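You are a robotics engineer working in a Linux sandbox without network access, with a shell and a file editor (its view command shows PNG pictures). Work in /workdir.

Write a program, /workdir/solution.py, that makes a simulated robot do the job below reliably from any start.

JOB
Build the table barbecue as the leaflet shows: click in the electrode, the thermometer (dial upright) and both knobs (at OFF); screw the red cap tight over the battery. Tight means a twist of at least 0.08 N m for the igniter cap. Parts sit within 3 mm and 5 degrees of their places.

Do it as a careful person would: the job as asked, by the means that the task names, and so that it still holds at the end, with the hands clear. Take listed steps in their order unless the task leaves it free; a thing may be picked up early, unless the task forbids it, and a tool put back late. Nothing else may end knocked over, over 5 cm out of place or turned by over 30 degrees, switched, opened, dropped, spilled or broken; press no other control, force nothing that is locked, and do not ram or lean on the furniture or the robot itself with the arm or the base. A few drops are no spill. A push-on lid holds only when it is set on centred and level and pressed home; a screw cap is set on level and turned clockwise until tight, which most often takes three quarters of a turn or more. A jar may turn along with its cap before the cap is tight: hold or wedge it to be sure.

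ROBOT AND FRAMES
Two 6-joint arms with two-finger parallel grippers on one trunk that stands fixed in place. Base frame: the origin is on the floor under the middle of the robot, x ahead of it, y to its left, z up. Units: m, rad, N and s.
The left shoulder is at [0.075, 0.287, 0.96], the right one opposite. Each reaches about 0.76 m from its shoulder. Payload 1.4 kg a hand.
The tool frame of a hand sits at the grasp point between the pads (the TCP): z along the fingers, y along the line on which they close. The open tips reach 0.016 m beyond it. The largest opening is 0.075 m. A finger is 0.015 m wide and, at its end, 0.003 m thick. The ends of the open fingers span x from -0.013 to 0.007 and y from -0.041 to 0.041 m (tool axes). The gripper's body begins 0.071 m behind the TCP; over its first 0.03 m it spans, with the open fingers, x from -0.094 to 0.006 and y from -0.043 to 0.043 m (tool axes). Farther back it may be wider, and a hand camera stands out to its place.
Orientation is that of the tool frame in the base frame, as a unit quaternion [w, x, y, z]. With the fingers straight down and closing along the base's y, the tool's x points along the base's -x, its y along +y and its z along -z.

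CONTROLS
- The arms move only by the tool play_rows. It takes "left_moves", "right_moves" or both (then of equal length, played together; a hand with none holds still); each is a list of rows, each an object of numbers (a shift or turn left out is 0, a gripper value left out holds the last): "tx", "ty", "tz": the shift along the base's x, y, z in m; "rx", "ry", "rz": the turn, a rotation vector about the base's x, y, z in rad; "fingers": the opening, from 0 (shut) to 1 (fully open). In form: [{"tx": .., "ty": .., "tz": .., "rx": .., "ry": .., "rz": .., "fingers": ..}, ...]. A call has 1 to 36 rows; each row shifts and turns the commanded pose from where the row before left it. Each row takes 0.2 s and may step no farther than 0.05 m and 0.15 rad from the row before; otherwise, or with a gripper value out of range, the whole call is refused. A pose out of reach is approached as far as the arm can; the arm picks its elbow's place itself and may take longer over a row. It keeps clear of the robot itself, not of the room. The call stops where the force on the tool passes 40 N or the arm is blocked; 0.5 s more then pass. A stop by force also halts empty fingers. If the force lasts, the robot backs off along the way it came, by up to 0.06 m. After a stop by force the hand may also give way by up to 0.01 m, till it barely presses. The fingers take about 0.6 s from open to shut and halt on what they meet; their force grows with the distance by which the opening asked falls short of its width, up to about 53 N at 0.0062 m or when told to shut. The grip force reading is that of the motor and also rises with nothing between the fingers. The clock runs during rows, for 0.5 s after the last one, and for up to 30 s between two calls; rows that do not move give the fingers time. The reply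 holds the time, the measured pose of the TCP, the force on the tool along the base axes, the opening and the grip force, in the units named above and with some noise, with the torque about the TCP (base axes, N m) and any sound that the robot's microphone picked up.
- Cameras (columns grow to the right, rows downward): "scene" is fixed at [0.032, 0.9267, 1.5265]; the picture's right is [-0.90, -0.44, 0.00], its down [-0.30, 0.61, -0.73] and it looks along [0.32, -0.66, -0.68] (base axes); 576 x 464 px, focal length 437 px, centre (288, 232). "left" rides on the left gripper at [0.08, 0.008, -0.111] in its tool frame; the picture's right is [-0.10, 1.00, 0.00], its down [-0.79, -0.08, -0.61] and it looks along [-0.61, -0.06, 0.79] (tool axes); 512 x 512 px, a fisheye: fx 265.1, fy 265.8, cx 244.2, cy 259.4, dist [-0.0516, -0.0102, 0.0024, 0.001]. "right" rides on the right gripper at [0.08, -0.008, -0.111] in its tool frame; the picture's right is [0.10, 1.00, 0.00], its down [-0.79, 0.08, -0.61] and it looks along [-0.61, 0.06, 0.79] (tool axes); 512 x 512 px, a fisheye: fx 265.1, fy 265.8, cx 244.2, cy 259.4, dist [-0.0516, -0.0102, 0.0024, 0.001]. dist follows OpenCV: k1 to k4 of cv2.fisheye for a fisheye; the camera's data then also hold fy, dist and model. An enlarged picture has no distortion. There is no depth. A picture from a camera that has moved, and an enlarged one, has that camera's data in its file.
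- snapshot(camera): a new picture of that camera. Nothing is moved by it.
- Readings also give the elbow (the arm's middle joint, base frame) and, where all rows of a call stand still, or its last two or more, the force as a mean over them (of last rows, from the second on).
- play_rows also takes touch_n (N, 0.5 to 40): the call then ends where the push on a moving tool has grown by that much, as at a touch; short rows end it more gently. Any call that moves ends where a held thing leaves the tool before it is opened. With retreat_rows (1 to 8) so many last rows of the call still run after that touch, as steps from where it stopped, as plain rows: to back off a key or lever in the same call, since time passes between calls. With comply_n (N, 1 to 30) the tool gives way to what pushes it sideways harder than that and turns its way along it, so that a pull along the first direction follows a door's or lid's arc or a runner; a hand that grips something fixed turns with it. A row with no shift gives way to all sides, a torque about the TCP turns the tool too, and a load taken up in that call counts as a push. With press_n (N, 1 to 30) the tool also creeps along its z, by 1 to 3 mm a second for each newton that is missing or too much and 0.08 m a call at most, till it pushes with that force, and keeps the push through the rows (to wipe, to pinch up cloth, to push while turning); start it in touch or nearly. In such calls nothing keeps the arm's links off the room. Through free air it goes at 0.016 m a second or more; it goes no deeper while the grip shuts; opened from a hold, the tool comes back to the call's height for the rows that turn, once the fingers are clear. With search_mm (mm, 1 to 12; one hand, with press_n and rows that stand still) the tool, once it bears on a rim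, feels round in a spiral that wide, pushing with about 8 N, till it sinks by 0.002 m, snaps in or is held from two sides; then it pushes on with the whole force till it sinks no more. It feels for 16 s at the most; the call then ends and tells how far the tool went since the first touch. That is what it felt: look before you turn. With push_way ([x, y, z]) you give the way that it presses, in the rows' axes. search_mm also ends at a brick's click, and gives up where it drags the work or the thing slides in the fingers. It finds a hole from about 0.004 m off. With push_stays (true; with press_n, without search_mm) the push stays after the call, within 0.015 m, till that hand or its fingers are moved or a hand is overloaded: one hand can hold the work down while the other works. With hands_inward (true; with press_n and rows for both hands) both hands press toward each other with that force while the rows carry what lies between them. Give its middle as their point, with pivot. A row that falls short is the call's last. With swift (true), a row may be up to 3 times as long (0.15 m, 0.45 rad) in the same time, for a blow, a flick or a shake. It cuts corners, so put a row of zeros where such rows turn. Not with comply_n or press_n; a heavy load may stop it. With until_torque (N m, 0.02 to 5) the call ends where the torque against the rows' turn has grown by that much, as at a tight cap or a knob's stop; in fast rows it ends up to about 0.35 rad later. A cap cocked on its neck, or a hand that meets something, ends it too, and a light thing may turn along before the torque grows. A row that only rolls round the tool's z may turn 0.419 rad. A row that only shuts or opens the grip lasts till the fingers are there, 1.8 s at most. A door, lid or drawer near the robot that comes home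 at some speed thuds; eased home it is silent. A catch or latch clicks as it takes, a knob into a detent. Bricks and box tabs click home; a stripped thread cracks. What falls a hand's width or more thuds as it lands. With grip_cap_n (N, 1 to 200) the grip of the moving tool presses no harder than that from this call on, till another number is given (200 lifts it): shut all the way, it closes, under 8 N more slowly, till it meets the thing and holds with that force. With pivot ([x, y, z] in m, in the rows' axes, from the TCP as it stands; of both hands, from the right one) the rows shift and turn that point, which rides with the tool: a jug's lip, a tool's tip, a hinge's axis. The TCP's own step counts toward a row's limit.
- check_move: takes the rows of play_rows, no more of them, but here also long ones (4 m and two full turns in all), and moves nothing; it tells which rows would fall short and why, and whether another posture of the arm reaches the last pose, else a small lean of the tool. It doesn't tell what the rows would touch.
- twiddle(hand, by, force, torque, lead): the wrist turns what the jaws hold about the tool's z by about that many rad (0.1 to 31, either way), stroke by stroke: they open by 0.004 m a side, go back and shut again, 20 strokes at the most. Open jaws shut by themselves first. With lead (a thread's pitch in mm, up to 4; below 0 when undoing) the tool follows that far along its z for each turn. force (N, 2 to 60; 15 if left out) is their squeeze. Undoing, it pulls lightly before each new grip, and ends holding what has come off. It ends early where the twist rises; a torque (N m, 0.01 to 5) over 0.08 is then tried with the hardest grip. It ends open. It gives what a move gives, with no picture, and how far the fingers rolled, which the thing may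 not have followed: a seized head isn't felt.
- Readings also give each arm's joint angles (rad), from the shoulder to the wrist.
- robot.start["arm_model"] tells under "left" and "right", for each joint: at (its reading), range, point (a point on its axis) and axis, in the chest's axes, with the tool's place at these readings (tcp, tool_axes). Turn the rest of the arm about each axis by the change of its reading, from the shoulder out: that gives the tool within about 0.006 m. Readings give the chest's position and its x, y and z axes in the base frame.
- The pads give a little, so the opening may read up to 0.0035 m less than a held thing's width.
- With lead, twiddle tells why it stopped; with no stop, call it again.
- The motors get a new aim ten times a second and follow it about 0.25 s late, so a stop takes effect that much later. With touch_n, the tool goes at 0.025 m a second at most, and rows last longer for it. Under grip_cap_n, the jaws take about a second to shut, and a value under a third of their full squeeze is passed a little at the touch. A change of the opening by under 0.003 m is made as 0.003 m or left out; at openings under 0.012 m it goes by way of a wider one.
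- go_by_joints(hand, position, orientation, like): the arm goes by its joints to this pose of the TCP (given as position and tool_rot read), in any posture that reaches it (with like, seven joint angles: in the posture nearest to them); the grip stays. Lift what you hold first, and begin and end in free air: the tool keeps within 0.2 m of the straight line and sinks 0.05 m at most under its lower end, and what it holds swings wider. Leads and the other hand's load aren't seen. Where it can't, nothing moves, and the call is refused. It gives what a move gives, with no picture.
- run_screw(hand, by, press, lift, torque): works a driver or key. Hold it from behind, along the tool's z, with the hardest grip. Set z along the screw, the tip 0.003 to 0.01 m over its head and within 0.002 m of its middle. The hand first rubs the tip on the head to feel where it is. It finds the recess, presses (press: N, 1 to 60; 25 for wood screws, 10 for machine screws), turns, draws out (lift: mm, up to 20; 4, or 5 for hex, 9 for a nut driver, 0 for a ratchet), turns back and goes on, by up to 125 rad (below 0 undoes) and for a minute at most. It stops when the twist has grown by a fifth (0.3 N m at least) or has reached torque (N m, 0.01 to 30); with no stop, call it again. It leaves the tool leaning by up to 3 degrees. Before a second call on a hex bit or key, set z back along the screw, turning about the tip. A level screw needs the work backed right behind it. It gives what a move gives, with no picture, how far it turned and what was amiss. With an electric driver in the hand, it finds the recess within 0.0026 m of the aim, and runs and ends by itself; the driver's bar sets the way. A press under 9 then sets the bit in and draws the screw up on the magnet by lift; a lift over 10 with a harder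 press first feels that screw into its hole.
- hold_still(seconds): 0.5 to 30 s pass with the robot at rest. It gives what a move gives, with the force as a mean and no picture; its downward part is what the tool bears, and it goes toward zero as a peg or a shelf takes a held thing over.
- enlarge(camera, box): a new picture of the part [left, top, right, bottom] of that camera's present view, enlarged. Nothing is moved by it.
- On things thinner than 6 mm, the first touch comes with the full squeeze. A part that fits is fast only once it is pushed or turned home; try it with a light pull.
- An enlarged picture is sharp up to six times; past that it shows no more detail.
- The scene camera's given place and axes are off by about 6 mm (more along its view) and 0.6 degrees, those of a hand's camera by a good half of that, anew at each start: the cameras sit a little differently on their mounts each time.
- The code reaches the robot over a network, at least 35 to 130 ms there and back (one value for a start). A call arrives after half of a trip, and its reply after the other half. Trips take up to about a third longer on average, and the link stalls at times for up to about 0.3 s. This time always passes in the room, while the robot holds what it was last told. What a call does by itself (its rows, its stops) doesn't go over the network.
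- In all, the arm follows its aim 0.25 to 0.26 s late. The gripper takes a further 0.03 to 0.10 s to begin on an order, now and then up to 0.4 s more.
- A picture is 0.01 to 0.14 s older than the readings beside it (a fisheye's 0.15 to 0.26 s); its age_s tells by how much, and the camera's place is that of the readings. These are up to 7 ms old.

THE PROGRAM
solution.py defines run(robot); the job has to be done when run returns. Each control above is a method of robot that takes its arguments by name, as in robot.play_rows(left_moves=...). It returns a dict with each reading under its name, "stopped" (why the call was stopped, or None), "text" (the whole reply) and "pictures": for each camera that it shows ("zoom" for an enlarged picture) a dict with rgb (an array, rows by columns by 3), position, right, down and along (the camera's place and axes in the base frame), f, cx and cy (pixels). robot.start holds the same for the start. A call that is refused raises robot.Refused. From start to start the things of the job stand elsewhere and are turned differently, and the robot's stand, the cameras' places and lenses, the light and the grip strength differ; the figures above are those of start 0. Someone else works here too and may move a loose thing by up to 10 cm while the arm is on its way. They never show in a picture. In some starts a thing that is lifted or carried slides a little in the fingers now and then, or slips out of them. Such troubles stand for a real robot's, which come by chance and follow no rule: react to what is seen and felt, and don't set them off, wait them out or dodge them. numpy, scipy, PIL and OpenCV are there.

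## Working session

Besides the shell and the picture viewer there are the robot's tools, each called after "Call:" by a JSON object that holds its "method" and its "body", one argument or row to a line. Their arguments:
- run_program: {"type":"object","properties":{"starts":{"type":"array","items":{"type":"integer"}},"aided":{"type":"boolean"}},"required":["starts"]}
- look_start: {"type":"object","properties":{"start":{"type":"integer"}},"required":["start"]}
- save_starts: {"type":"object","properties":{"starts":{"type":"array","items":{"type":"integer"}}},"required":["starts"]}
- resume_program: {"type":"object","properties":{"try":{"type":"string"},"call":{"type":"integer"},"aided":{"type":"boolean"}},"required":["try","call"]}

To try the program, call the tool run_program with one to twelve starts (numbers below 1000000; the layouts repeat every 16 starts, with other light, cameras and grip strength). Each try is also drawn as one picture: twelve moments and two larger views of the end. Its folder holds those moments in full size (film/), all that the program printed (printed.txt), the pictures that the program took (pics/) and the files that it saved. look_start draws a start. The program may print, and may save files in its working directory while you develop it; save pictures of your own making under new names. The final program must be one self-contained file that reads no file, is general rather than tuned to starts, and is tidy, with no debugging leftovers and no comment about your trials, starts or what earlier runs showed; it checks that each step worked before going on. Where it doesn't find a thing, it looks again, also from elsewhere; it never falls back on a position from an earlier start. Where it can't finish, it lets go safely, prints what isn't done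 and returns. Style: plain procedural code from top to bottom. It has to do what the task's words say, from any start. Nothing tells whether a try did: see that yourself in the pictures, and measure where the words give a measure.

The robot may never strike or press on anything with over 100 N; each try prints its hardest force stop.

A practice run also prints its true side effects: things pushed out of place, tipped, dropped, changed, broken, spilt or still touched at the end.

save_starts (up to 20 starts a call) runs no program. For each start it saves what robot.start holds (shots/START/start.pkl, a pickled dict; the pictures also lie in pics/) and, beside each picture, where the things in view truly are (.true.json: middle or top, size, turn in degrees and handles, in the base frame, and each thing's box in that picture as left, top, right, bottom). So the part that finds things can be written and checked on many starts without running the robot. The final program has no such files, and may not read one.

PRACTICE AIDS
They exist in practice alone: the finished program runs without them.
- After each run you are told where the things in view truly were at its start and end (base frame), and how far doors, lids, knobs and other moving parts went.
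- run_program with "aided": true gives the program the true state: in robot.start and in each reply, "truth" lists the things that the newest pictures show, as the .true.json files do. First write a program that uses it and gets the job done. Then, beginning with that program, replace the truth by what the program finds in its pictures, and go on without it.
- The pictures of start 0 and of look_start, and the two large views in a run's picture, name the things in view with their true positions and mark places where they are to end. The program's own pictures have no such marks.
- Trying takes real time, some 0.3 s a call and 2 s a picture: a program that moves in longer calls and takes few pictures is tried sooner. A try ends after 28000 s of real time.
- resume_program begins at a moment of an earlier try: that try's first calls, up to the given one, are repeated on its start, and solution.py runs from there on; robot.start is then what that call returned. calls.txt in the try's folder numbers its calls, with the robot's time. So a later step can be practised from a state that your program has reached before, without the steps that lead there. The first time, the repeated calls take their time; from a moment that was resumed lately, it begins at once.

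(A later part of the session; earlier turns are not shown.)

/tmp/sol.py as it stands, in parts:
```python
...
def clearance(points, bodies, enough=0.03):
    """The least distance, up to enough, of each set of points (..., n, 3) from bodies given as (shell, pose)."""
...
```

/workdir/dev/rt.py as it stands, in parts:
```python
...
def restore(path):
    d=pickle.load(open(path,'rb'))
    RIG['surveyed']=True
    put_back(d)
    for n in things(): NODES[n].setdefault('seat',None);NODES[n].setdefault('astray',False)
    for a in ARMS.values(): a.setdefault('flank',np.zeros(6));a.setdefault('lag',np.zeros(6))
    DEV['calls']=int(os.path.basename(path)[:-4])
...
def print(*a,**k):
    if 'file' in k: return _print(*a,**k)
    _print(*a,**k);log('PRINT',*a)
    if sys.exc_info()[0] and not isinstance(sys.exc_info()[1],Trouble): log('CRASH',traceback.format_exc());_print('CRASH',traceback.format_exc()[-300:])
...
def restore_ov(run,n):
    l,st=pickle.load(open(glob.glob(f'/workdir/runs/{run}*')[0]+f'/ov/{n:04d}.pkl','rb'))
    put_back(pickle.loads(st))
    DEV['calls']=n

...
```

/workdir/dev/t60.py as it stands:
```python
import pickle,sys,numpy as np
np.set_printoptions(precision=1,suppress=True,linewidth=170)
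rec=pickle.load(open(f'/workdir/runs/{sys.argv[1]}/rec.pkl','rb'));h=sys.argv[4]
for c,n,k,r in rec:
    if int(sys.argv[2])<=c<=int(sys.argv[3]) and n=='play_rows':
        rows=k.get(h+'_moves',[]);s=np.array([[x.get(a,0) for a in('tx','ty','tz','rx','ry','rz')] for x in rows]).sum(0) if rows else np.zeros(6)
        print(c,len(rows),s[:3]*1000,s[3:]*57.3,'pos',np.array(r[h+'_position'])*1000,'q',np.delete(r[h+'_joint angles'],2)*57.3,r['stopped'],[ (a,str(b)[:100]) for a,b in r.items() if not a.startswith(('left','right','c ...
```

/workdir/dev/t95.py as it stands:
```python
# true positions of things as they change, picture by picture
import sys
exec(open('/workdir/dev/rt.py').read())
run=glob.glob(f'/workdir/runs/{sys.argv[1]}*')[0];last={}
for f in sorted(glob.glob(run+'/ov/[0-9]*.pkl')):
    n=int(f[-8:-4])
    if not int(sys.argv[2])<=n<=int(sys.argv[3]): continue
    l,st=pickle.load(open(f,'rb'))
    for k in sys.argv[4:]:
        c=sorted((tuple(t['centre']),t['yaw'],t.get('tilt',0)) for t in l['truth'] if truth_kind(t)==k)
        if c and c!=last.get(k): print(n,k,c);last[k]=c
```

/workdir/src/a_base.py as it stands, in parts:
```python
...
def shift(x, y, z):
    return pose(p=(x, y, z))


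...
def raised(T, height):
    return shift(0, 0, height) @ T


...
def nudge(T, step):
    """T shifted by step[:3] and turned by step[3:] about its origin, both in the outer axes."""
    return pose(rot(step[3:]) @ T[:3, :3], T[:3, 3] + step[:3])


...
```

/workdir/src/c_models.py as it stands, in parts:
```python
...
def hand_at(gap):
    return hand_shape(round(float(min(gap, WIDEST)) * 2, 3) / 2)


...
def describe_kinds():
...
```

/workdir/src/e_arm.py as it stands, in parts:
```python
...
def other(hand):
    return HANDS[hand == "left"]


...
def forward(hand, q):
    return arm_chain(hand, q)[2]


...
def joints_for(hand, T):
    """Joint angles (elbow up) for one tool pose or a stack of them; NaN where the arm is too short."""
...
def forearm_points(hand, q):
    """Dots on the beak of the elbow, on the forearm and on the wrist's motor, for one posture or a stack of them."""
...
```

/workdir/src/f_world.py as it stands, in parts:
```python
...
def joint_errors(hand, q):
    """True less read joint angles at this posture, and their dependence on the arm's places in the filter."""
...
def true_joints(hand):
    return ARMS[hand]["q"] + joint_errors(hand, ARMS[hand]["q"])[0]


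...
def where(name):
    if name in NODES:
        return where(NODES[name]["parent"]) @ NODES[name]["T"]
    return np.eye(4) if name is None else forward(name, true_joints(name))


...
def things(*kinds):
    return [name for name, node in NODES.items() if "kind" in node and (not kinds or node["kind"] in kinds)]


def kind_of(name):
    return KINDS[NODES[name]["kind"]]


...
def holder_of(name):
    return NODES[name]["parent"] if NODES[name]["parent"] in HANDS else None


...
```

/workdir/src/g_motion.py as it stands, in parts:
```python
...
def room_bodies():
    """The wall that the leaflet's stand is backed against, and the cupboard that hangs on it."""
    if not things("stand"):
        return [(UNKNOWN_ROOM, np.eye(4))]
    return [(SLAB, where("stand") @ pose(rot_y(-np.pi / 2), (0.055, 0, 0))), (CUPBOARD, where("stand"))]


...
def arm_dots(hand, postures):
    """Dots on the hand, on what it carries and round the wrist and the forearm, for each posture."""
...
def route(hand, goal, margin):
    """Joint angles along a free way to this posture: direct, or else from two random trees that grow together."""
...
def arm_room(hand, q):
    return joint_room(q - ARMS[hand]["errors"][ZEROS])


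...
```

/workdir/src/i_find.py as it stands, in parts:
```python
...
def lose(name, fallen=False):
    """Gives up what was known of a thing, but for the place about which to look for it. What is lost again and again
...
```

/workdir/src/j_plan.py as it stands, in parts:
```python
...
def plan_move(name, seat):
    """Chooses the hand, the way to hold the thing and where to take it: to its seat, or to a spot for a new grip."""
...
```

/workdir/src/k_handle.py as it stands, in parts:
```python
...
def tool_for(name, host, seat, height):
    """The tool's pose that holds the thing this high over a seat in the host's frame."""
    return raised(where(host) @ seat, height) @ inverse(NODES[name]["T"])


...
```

View /workdir/v/a.png

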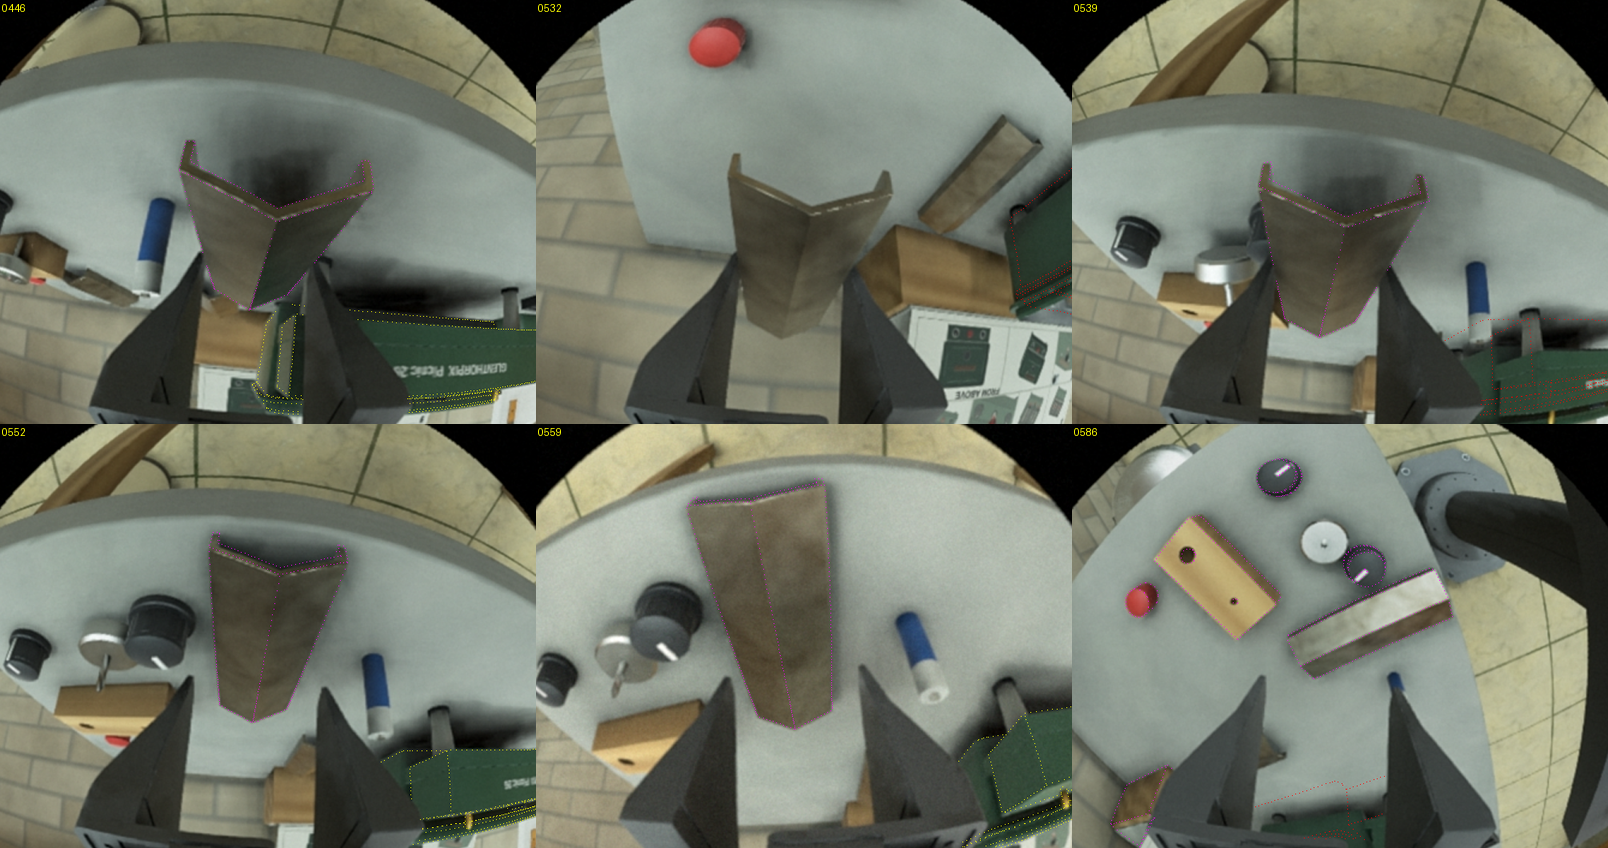

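```bash
cd /workdir && cat > dev/t96.py <<'E'
import sys
exec(open('/workdir/dev/rt.py').read())
describe_kinds();log=lambda *a:0
def named(hand):
    b=[(n,(kind_of(n)['shell'],where(n))) for n in things() if not holder_of(n)]
    b+=list(zip(('wall','cupboard'),room_bodies()))+[('trunk',(TRUNK,np.eye(4))),('table',(SLAB,where('table'))),('other',(hand_at(ARMS[other(hand)]['gap'])['shell'],where(other(hand))))]
    if not RIG['surveyed']: b+=[('unseen',(SLAB,raised(where('table'),UNSEEN)))]
    return b
def tight(hand,q,lim=.025):
    d=arm_dots(hand,[q]);nf=len(forearm_points(hand,q));o=[]
    for n,b in named(hand):
        c=clearance(d[:,:-nf],[b],.05)[0];f=clearance(d[:,-nf:],[b],.05)[0]
        if min(c,f)<lim: o.append(f"{n}{'(arm)' if f<c else ''} {min(c,f)/MM:.0f}")
    return ', '.join(o)
def show(hand,goal,margin):
    print('start',where(hand)[:3,3]/MM,tight(hand,true_joints(hand)));print('goal',forward(hand,goal)[:3,3]/MM,'room %.2f'%arm_room(hand,goal),tight(hand,goal));t=time.time()
    try: legs=route(hand,goal,margin)
    except Trouble as e: print(e,time.time()-t);return
    print(len(legs),'legs',time.time()-t)
    for leg in legs:
        for q in list(leg[::max(len(leg)//5,1)])+[leg[-1]]: print('  ',forward(hand,q)[:3,3]/MM,tight(hand,q,.02))
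        print()
E
cat > /tmp/a.py <<'E'
exec(open('/workdir/dev/t96.py').read())
restore('runs/053_start83/st/418.pkl')
p=plan_move('tent 1',SEATS['tent']['seats'][0]);print(p['cost'],p['pose'][:3,3]);show('right',joints_for('right',tool_for('tent 1',p['host'],p['pose'],.03)),.02)
restore_ov('053_start83',561);RIG['surveyed']=False;lose('thermometer')
show('left',joints_for('left',PARKED['left']),.02)
E
python /tmp/a.py
```

```text
2.8825081573842657 [0.4 0.1 0. ]
start [600.4 -59.4 784.4] 
goal [358.8  54.9 786.8] room 0.59 firebox 4, battery 19, trunk 21
no free way 8.487271070480347
start [371.6 -62.3 789. ] tent 2 20, battery 19, knob 2 15, unseen -78
goal [220. 480. 970.] room 0.22 
1 legs 0.05707883834838867
   [371.6 -62.3 789. ] tent 2 20, battery 19, knob 2 15, unseen -78
   [435.2  78.  833.3] firebox -17, unseen -35
   [442.5 220.8 874.2] firebox 11, unseen 5
   [400.3 344.4 910.8] 
   [323.  432.7 942.1] 
   [229.9 477.8 967.7] 
   [220. 480. 970.] 
```

```bash
cd /workdir && python dev/t60.py 053_start83 527 541 right | cut -c1-200; python dev/t95.py 053_start83 455 540 thermometer knob | cut -c1-150; cat > /tmp/a.py <<'E'
exec(open('/workdir/dev/t96.py').read())
restore_ov('053_start83',537);RIG['surveyed']=True
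print([(n,(where(n)[:3,3]/MM).round()) for n in things() if NODES[n]['parent']=='table'])
rec={c:(n,k,r) for c,n,k,r in pickle.load(open('runs/053_start83/rec.pkl','rb'))}
T=ARMS['right']['read']
for i,row in enumerate(rec[538][1]['right_moves']):
    T=nudge(T,np.array([row.get(k,0) for k in('tx','ty','tz','rx','ry','rz')]));q=joints_for('right',shift(*ARMS['right']['errors'][FOOT])@T);q=q+joint_errors('right',q)[0]
    print(i,forward('right',q)[:3,3]/MM,q/DEG,tight('right',q,.03))
E
python /tmp/a.py; sed -n 60,110p src/b_mesh.py
```

```text
527 4 [-0.3 -0.1 20. ] [ 0. -0. -0.] pos [ 607.7 -150.1  799.1] q [15.4 66.8 42.9 47.2 92.4  8.5] None []
528 4 [-0.3 -0.1 20. ] [ 0. -0.  0.] pos [ 608.  -150.   820.5] q [15.3 66.1 39.6 51.1 92.4  8.4] None []
529 4 [-0.2 -0.1 20. ] [ 0. -0.  0.] pos [ 605.5 -151.1  840.5] q [15.3 64.6 37.9 54.3 92.4  8.4] None []
530 3 [-1.4 -0.4 13.6] [-0.2  0.7  0. ] pos [ 604.5 -150.3  853.7] q [15.4 67.6 28.8 61.4 92.4  8.4] None []
531 4 [ 4.6  1.3 26. ] [ 1.  -3.8  0. ] pos [ 606.4 -150.3  877.7] q [15.3 61.8 35.3 57.7 92.3  8.4] None []
533 4 [-3.8 -1.1 18.7] [ 0.  -0.2  0. ] pos [ 606.  -149.4  899.5] q [15.4 60.4 33.4 59.7 92.3  8.4] None []
538 15 [-245.5   63.7 -117.5] [-3.6  0.8 -9.6] pos [360.  -90.2 784.2] q [ 39.4  26.3 121.1  13.6 108.9  38.2] None []
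540 3 [ -6.9   2.5 -10.4] [-0.1  0.2  1. ] pos [351.5 -86.6 775.3] q [ 40.5  27.4 121.8  12.7 108.6  38.5] None []
541 3 [5.5 0.4 5.4] [ 0.7 -0.8 -0.5] pos [355.5 -85.6 777.7] q [ 40.2  27.3 121.4  12.6 108.5  38.5] None []
458 thermometer [((0.428, -0.147, 0.763), 93.0, 6)]
458 knob [((0.363, -0.129, 0.752), -72.0, 0), ((0.376, -0.227, 0.752), 101.0, 0)]
539 thermometer [((0.372, -0.157, 0.758), 87.0, 180)]
539 knob [((0.352, -0.122, 0.752), -71.0, 0), ((0.376, -0.227, 0.752), 101.0, 0)]
[('stand', array([776., 199., 739.])), ('firebox', array([560., 206., 740.])), ('hood', array([666., 556., 740.])), ('grate 1', array([430., 603., 740.])), ('tent 3', array([607.,  19., 739.])), ('knob 1', array([ 376., -228.,  740.])), ('thermometer', array([ 429., -147.,  746.])), ('battery', array([374.,  -2., 741.])), ('knob 2', array([ 363., -129.,  740.])), ('cap', array([ 548., -211.,  739.])), ('rack', array([ 460., -174.,  744.])), ('grate 2', array([385., 428., 739.]))]
0 [ 590.5 -121.7  896.2] [18.2 58.2 42.5 46.5 95.7  9.5] 
1 [ 573.8 -105.3  884.7] [20.4 55.1 50.6 42.3 97.1 12.3] 
2 [554.5 -90.8 873. ] [22.7 52.  58.7 38.1 98.5 15.1] 
3 [532.6 -78.7 861.2] [ 25.   48.9  66.9  33.9 100.   17.9] 
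4 [512.1 -70.3 851. ] [ 26.9  46.2  73.9  30.3 101.2  20.3] 
5 [490.1 -63.9 840.9] [ 28.8  43.5  80.9  26.7 102.4  22.7] 
6 [466.8 -59.6 831. ] [ 30.8  40.9  87.8  23.1 103.7  25.1] 
7 [442.5 -57.5 821.3] [ 32.7  38.2  94.8  19.5 104.9  27.5] battery 26
8 [417.2 -57.7 811.9] [ 34.6  35.6 101.8  15.9 106.1  29.9] battery 23, knob 2 28, rack 29
9 [395.6 -59.6 804.4] [ 36.3  33.3 107.6  12.9 107.1  31.9] battery 21, knob 2 26, rack 27
10 [373.8 -63.2 797.2] [ 37.9  31.1 113.4   9.9 108.2  33.9] battery 23, knob 2 22, rack 27
11 [351.7 -68.4 790.4] [ 39.5  28.9 119.3   6.9 109.2  35.9] battery 28, knob 2 15, rack 26, trunk 22, table 30
12 [351.7 -68.4 790.4] [ 39.5  28.9 119.3   6.9 109.2  35.9] battery 28, knob 2 15, rack 26, trunk 22, table 30
13 [351.7 -68.4 790.4] [ 39.5  28.9 119.3   6.9 109.2  35.9] battery 28, knob 2 15, rack 26, trunk 22, table 30
14 [351.7 -68.4 790.4] [ 39.5  28.9 119.3   6.9 109.2  35.9] battery 28, knob 2 15, rack 26, trunk 22, table 30
def turned(piece, R, offset=(0, 0, 0)):
    return piece[0] @ R.T + offset, piece[1], piece[2]


def solid(pieces):
    """One mesh in metres, with its edges; an edge is marked where the surface folds or changes colour."""
    starts = np.cumsum([0] + [len(p[0]) for p in pieces])
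    points = np.vstack([p[0] for p in pieces]) * MM
    faces = np.vstack([p[1] + s for p, s in zip(pieces, starts)])
    paint = np.concatenate([p[2] for p in pieces])
    corners = points[faces]
    normals = unit(np.cross(corners[:, 2] - corners[:, 0], corners[:, 3] - corners[:, 1]))
    sides = {}
    for f, quad in enumerate(faces.tolist()):
        for a, b in zip(quad, quad[1:] + quad[:1]):
            if a != b:
                sides.setdefault((min(a, b), max(a, b)), []).append(f)
    edges = np.array([(a, b, f[0], f[-1]) for (a, b), f in sides.items()])
    f, g = edges[:, 2], edges[:, 3]
    marked = ((normals[f] * normals[g]).sum(1) < 0.85) | (paint[f] != paint[g])
    return dict(points=points, faces=faces, paint=paint, normals=normals, edges=edges, marked=marked)


def shell(pieces, spacing=8):
    """Convex pieces for keeping clear: the planes of each, and dots along their edges."""
    planes = [np.unique(ConvexHull(points * MM).equations.round(5), axis=0) for points, _, _ in pieces]
    dots = [np.linspace(points[a], points[b], 2 + int(norm(points[a] - points[b]) / spacing))
            for points, faces, _ in pieces for quad in faces for a, b in zip(quad, np.roll(quad, 1)) if a < b]
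    dots = np.vstack(dots) * MM
    kept = np.unique(np.rint(dots / (0.3 * spacing * MM)), axis=0, return_index=True)[1]
    return dict(planes=np.vstack(planes).astype(np.float32), starts=np.cumsum([0] + [len(p) for p in planes[:-1]]),
                dots=dots[kept], low=dots.min(0), high=dots.max(0))


def clearance(points, bodies, enough=0.03):
    """The least distance, up to enough, of each set of points (..., n, 3) from bodies given as (shell, pose)."""
    flat = points.reshape(-1, 3).astype(np.float32)
    least = np.full(len(flat), enough, np.float32)
    for body, T in bodies:
        corners = carry(T, np.stack(np.meshgrid(*zip(body["low"], body["high"])), -1).reshape(-1, 3))
        near, back = np.arange(len(flat)), inverse(T).astype(np.float32)
        for k in (2, 1, 0):
            column = flat[near, k]
            near = near[(column < corners[:, k].max() + enough) & (column > corners[:, k].min() - enough)]
        for first in range(0, len(near), 4000):
            some = near[first:first + 4000]
            heights = body["planes"][:, :3] @ carry(back, flat[some]).T + body["planes"][:, 3:]
            least[some] = np.minimum(least[some], np.maximum.reduceat(heights, body["starts"]).min(0))
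    return least.reshape(points.shape[:-1]).min(-1)
```

```bash
cd /workdir && wc -l src/*.py && ls runs | tail -8
```

```text
   108 src/a_base.py
   110 src/b_mesh.py
   247 src/c_models.py
   198 src/d_fit.py
    90 src/e_arm.py
   229 src/f_world.py
   308 src/g_motion.py
   183 src/h_sight.py
   431 src/i_find.py
   129 src/i_gone.py
   325 src/j_plan.py
   331 src/k_handle.py
   101 src/l_turn.py
   241 src/m_job.py
  3031 total
052_start73
052_start79
052_start80
052_start81
053_start82
053_start83
053_start84
053_start96
```

```bash
cd /workdir && cat src/g_motion.py
```

```text
# ---------------------------------------------------------------- moving an arm

RIG = {"heard": "", "surveyed": False, "daring": 0.0}
SLAB = shell([block(0, 0, 2000, 2000, -500, 0, "table")], 9000)
TRUNK = shell([block(30, 0, 135, 440, 760, 858, "hand"), block(-55, 0, 45, 45, 840, 1600, "hand")]
              + [lathe([(66, 840), (66, 1000)], "hand", 60, y, sides=12) for y in (-300, 300)], 9000)
CUPBOARD = shell([block(-107, -841, 160, 350, 453, 1200, "green"), block(-192, -841, 35, 330, 437, 453, "white"),
                  block(-287, -841, 20, 60, 480, 650, "steel")], 9000)
UNKNOWN_ROOM = shell([block(830, -600, 500, 450, 1150, 2000, "table"), block(1000, 0, 550, 2000, 0, 2000, "table")], 9000)
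TABLETOP = np.array([(x, y, 0) for x in (-0.488, 0.06) for y in (-0.5, 0.485)])
UNSEEN = 0.11
PARKED = {"left": pose(pointing(0.8), (0.22, 0.48, 0.97)), "right": pose(pointing(-0.8), (0.23, -0.49, 0.89))}


class Trouble(Exception):
    """A step did not go as planned."""


def call(control, **arguments):
    try:
        reply = getattr(RIG["robot"], control)(**arguments)
    except RIG["robot"].Refused as refusal:
        raise Trouble(f"the robot refused a move: {refusal}")
    note_readings(reply)
    RIG["heard"] += " " + (reply.get("heard") or "")
    return reply


def row_of(step):
    return dict(zip(("tx", "ty", "tz", "rx", "ry", "rz"), np.asarray(step, float).tolist()))


def play(hand, rows, **options):
    """Plays rows, in as many calls as it takes, and tells why they were stopped, if they were."""
    for first in range(0, len(rows), 36):
        stopped, load = call("play_rows", **{hand + "_moves": rows[first:first + 36]}, **options)["stopped"], load_of(hand)
        if stopped:
            ARMS[hand]["heading"] = np.zeros(6)
        if load and ("left the tool" in (stopped or "") or ARMS[hand]["gap"] < NODES[load]["width"] - 6 * MM):
            lose(load, True)
            raise Trouble("it slipped out")
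        if stopped:
            return stopped
    return None


def set_fingers(hand, gap, squeeze=200, wait=1):
    play(hand, [{"fingers": float(np.clip(gap / WIDEST, 0, 1))}] + [{}] * wait, grip_cap_n=squeeze)


def drive(hand, path, pace=1.0, wait=1, **options):
    """Goes through these true joint angles; each joint is led by as much as its friction holds it back."""
    arm, commands = ARMS[hand], []
    heading, before = arm["heading"], arm["heading"]
    for k, q in enumerate(path):
        if k:
            ahead = path[min(k + 3, len(path) - 1)] - path[k - 1]
            heading = np.where(abs(ahead) > 0.3 * FRICTION, np.sign(ahead), heading)
        commands.append(forward(hand, q - joint_errors(hand, q)[0] + (heading - before) * arm["friction"]))
    arm["heading"] = heading
    rows, last = [], commands[0]
    for T, following in zip(commands[1:], commands[2:] + [None]):
        if following is None or row_share(step_to(last, following)) > pace:
            step = step_to(last, T)
            count = 1 + int(row_share(step) / pace)
            rows += [row_of(step / count)] * count
            last = T
    return play(hand, rows + [{}] * wait, **options)


def row_share(step):
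    return max(norm(step[:3]) / 0.045, norm(step[3:]) / 0.14)


def straight(hand, aim):
    """The joint angles along a straight line of the tool; NaN where it is out of reach."""
    start = where(hand)
    step = step_to(start, aim)
    return joints_for(hand, np.array([nudge(start, step * t) for t in np.linspace(0, 1, 2 + int(4 * row_share(step)))]))


def glide(hand, aim, pace=0.5, **options):
    path = straight(hand, aim)
    if np.isnan(path).any():
        raise Trouble("out of reach")
    return drive(hand, path, pace, **options)


def lifted(hand, height):
    """The tool's pose this much higher up, with a slight lean if the arm has no room for it otherwise."""
    T = raised(where(hand), height)
    axis, leans = unit(np.cross(T[:3, 3] - arm_base(hand), UP)), np.linspace(-4, 4, 9) * height
    aims = np.array([nudge(T, np.r_[0, 0, 0, lean * axis]) for lean in leans])
    return aims[np.argmax(np.minimum(arm_room(hand, joints_for(hand, aims)), 0.03) - 0.01 * abs(leans))]


def offset_to(hand, aim, points):
    """The shift that takes the middle of these points of the tool to where the aim puts it."""
    return (carry(aim, points) - carry(where(hand), points)).mean(0)


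def shove(hand, points, move, wrist=(0, 0, 0)):
    """A short move of these points of the tool by the three big joints, while the wrist's joints turn as given.

    What a joint falls short by when it turns back teaches its friction."""
    arm, q, step = ARMS[hand], true_joints(hand), np.r_[0.0, 0, 0, wrist]
    goal = carry(forward(hand, q), points).mean(0) + move
    for _ in range(4):
        point = carry(forward(hand, q + step), points).mean(0)
        step[:3] += np.linalg.solve(joint_motion(hand, q + step, point)[:3, :3], goal - point)
    if norm(point - goal) > MM or arm_room(hand, q + step) < -0.12:
        raise Trouble("out of reach")
    heading, before, force = arm["heading"], arm["encoders"] + arm["lag"], arm["force"]
    drive(hand, [q, q + step], 0.4, 2)
    if norm(arm["force"] - force) < 6:
        short = (step - arm["encoders"] - arm["lag"] + before) * arm["heading"] * (arm["heading"] * heading < 0)
        arm["friction"] = np.clip(arm["friction"] + 0.2 * short, 0.2 * FRICTION, 3 * FRICTION)


def wrist_turns(hand, aim, lean, twist):
    """What the wrist's joints have to turn by, as far as the arm has room for it, leaving out what is within this
    lean, or this twist about the vertical."""
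    q, path = true_joints(hand), straight(hand, aim)
    leaflet = off_leaflet(hand, np.nan_to_num(path))
    fine = (arm_room(hand, path) > min(arm_room(hand, q) - 0.006, 0.045)) & (leaflet > min(leaflet[0] - 2 * MM, 0))
    step = path[max(np.argmin(np.r_[fine, False]) - 1, 0)] - q
    left = np.r_[0, 0, 0, np.where(abs(step[3:5]) < lean * np.array([1, 0.6]), step[3:5], 0), 0]
    about_vertical = joint_motion(hand, q, aim[:3, 3])[5]
    if abs(about_vertical[5]) > 0.4:
        step[5] += about_vertical @ left / about_vertical[5]
    return (step - left)[3:] * (1, 1, abs(step[5]) > twist)


def home_in(hand, aim, points, tolerance, lean=2 * DEG, twist=1.5 * DEG, tries=6):
    """Small corrections until the tool is at the aim; tells whether it was there already. Height counts less."""
    for turn in range(tries):
        move, wrist = offset_to(hand, aim, points), wrist_turns(hand, aim, lean, twist)
        if norm(move * (1, 1, 0.35)) < tolerance and not wrist.any():
            return turn == 0
        shove(hand, points, move * np.interp(norm(move), (MM, 4 * MM), (0.7, 0.95)), 0.9 * wrist)
    return False


def lower(hand, aim, points, stride=0.0025, up=UP, leeway=1.0):
    """Goes down in short strides that also take out the drift, till it is at the aim or comes to rest on something.

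    The wrist, which sticks most, is kept still over the first of them; if they drift beyond the leeway, it gives up."""
    arm, stalls, behind, spent = ARMS[hand], 0, 0.0, np.zeros(3)
    free, start = arm["force"] @ up + 3, -offset_to(hand, aim, points) @ up
    while stalls < 2 and arm["force"] @ up < free + 4:
        move = offset_to(hand, aim, points)
        height = -move @ up
        if height < 0.7 * MM:
            return True
        if height > start - 8 * MM and norm(move + height * up) > leeway:
            return False
        down = min(stride, height + 0.5 * MM)
        aside = (np.clip(spent + 0.6 * (move + height * up), -3 * MM, 3 * MM) - spent) * (stalls == 0)
        spent += aside
        level = shift(*(height - down) * up) @ aim
        wrist = wrist_turns(hand, level, 3 * DEG, 2 * DEG)
        bend = (straight(hand, level)[-1] - true_joints(hand))[3]
        if not wrist[0] and bend * arm["heading"][3] > 0 and height < start - 7 * MM:
            wrist[0] = np.clip(bend, -4.5 * down, 4.5 * down)
        shove(hand, points, aside - down * up, wrist)
        sunk = height + offset_to(hand, aim, points) @ up
        stalls = stalls + 1 if sunk < 0.4 * down else 0
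        behind = max(behind + down - sunk, 0) * (sunk < 0.8 * down)
        if not behind:
            free = arm["force"] @ up
    if behind > 2 * MM:
        shove(hand, points, (behind - 2 * MM) * up)
    return True


def room_bodies():
    """The wall that the leaflet's stand is backed against, and the cupboard that hangs on it."""
    if not things("stand"):
        return [(UNKNOWN_ROOM, np.eye(4))]
    return [(SLAB, where("stand") @ pose(rot_y(-np.pi / 2), (0.055, 0, 0))), (CUPBOARD, where("stand"))]


def off_leaflet(hand, postures):
    """How far the forearm and the wrist keep from the leaflet in these postures."""
    return clearance(forearm_points(hand, postures), [(kind_of(name)["shell"], where(name)) for name in things("stand")])


def within_table(points):
    """How far these points lie inside the edge of the table."""
    local = carry(inverse(where("stand")), points)[..., :2]
    return np.minimum(local - TABLETOP[0, :2], TABLETOP[-1, :2] - local).min(-1)


def obstacles(*apart):
    """All that stands in the room, but for these things and what the hands carry."""
    bodies = [(kind_of(name)["shell"], where(name)) for name in things() if name not in apart and not holder_of(name)]
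    return bodies + room_bodies() + [(TRUNK, np.eye(4))] + [(SLAB, raised(where("table"), UNSEEN))] * (not RIG["surveyed"])


def surroundings(hand):
    """All that an arm has to keep clear of when it travels."""
    return obstacles() + [(SLAB, where("table")), (hand_at(ARMS[other(hand)]["gap"])["shell"], where(other(hand)))]


def arm_dots(hand, postures):
    """Dots on the hand, on what it carries and round the wrist and the forearm, for each posture."""
    dots = hand_at(ARMS[hand]["gap"])["shell"]["dots"][::2]
    load = load_of(hand)
    if load:
        held = kind_of(load)["shell"]["dots"]
        dots = np.vstack([dots, carry(NODES[load]["T"], held[::1 + len(held) // 300])])
    return np.array([np.vstack([carry(forward(hand, q), dots), forearm_points(hand, q)]) for q in postures])


def route(hand, goal, margin):
    """Joint angles along a free way to this posture: direct, or else from two random trees that grow together."""
    start, bodies = true_joints(hand), surroundings(hand)
    reach = np.array([0.5, 0.5, 0.4, 0.25, 0.2, 0.15])
    ends = [(q, clearance(arm_dots(hand, [q]), bodies)[0]) for q in (start, goal)]

    def between(a, b):
        return np.linspace(a, b, 2 + int(norm((b - a) * reach) / 0.01))

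    def free(postures, growth):
        needed = np.min([min(room * 0.75, room - MM) + growth * norm((postures - q) * reach) for q, room in ends], 0)
        return (clearance(arm_dots(hand, postures), bodies, margin + MM) >= np.minimum(needed, margin)).all()

    def open_way(a, b, growth=0.15):
        """Near its ends a way may be as tight as they are."""
        postures = between(a, b)[1:]
        return all(free(postures[k::4], growth) for k in (2, 0, 1, 3) if k < len(postures))

    def over(q, height):
        """A posture with the tool at least this high, drawn in towards the shoulder if it has to be."""
        T = forward(hand, q)
        inward = unit((arm_base(hand) - T[:3, 3]) * (1, 1, 0))
        ups = joints_for(hand, np.array([shift(*inward * d) @ raised(T, max(height - T[2, 3], 0)) for d in np.arange(8) / 100]))
        return ups[np.argmax(np.minimum(arm_room(hand, ups), 0.06))]

    way = [start, goal] if open_way(start, goal) else None
    for height in table_height() + np.arange(0.06, 0.3, 0.02):
        a, b = over(start, height), over(goal, height)
        if not way and arm_room(hand, np.array([a, b])).min() > 0 and open_way(a, b):
            way = [start, a, b, goal] if open_way(start, a, 0.02) and open_way(b, goal, 0.02) else None
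    pick = np.random.default_rng(0)
    trees = [[[start]], [[goal]]]
    for turn in range(500):
        if way:
            break
        own, far = trees[turn % 2], trees[1 - turn % 2]
        towards = start + pick.random() * (goal - start) + pick.standard_normal(6) * 0.5 - (0, 0.3, 0, 0, 0, 0)
        branch = min(own, key=lambda chain: norm((chain[-1] - towards) * reach))
        step = towards - branch[-1]
        q = branch[-1] + step * min(1, pick.choice((0.02, 0.06, 0.15)) / norm(step * reach))
        if arm_room(hand, q) > 0.04 and open_way(branch[-1], q):
            own.append(branch + [q])
            facing = min(far, key=lambda chain: norm((chain[-1] - q) * reach))
            if open_way(q, facing[-1]):
                way = (own[-1] + facing[::-1])[::-1 if turn % 2 else 1]
    if not way:
        if margin < 0.01:
            raise Trouble("no free way")
        return route(hand, goal, margin * 0.6)
    legs, k = [], 0
    while k < len(way) - 1:
        last = next(j for j in range(len(way) - 1, k, -1) if j == k + 1 or open_way(way[k], way[j]))
        legs.append(between(way[k], way[last]))
        k = last
    return legs


def arm_room(hand, q):
    return joint_room(q - ARMS[hand]["errors"][ZEROS])


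def follow(hand, leg, wait):
    """Goes along one leg of a route, and tells whether the arm was stopped. Through tight places it feels its way
    bit by bit, and takes out the drift before each bit."""
    tight, k = clearance(arm_dots(hand, leg), surroundings(hand), 0.02) < 0.011, 1
    while k < len(leg):
        count = np.argmax(np.r_[tight[k:] != tight[k], True])
        if tight[k]:
            count, pace, options = min(count, 4), 0.2, dict(wait=2, touch_n=15)
            home_in(hand, forward(hand, leg[k - 1]), np.zeros((1, 3)), 2 * MM, tries=2)
        else:
            pace, options = 0.6 if load_of(hand) else 0.9, dict(wait=wait if k + count == len(leg) else 2)
        if drive(hand, np.vstack([true_joints(hand), leg[k:k + count]]), pace, **options):
            return True
        k += count
    return False


def travel(hand, aim, alone=True, gap=None):
    """Takes the tool to a pose in free air; the other arm first gets out of the way. A heavy load makes the arm sag."""
    if alone and norm(where(other(hand))[:3, 3] - PARKED[other(hand)][:3, 3]) > 0.04:
        travel(other(hand), PARKED[other(hand)], False)
    goal, load = joints_for(hand, aim), load_of(hand)
    if arm_room(hand, goal) < 0:
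        raise Trouble("out of reach")
    if gap is not None:
        set_fingers(hand, gap, wait=0)
    legs = route(hand, goal, 0.035 if load and (load == "hood" or NODES[load]["astray"]) else 0.02)
    if any(follow(hand, leg, 3 if leg is legs[-1] else 1) for leg in legs):
        raise Trouble("the arm met something on its way")
    if row_share(step_to(where(hand), aim)) > (0.9 if load == "hood" else 0.6):
        raise Trouble("the arm fell short")
```

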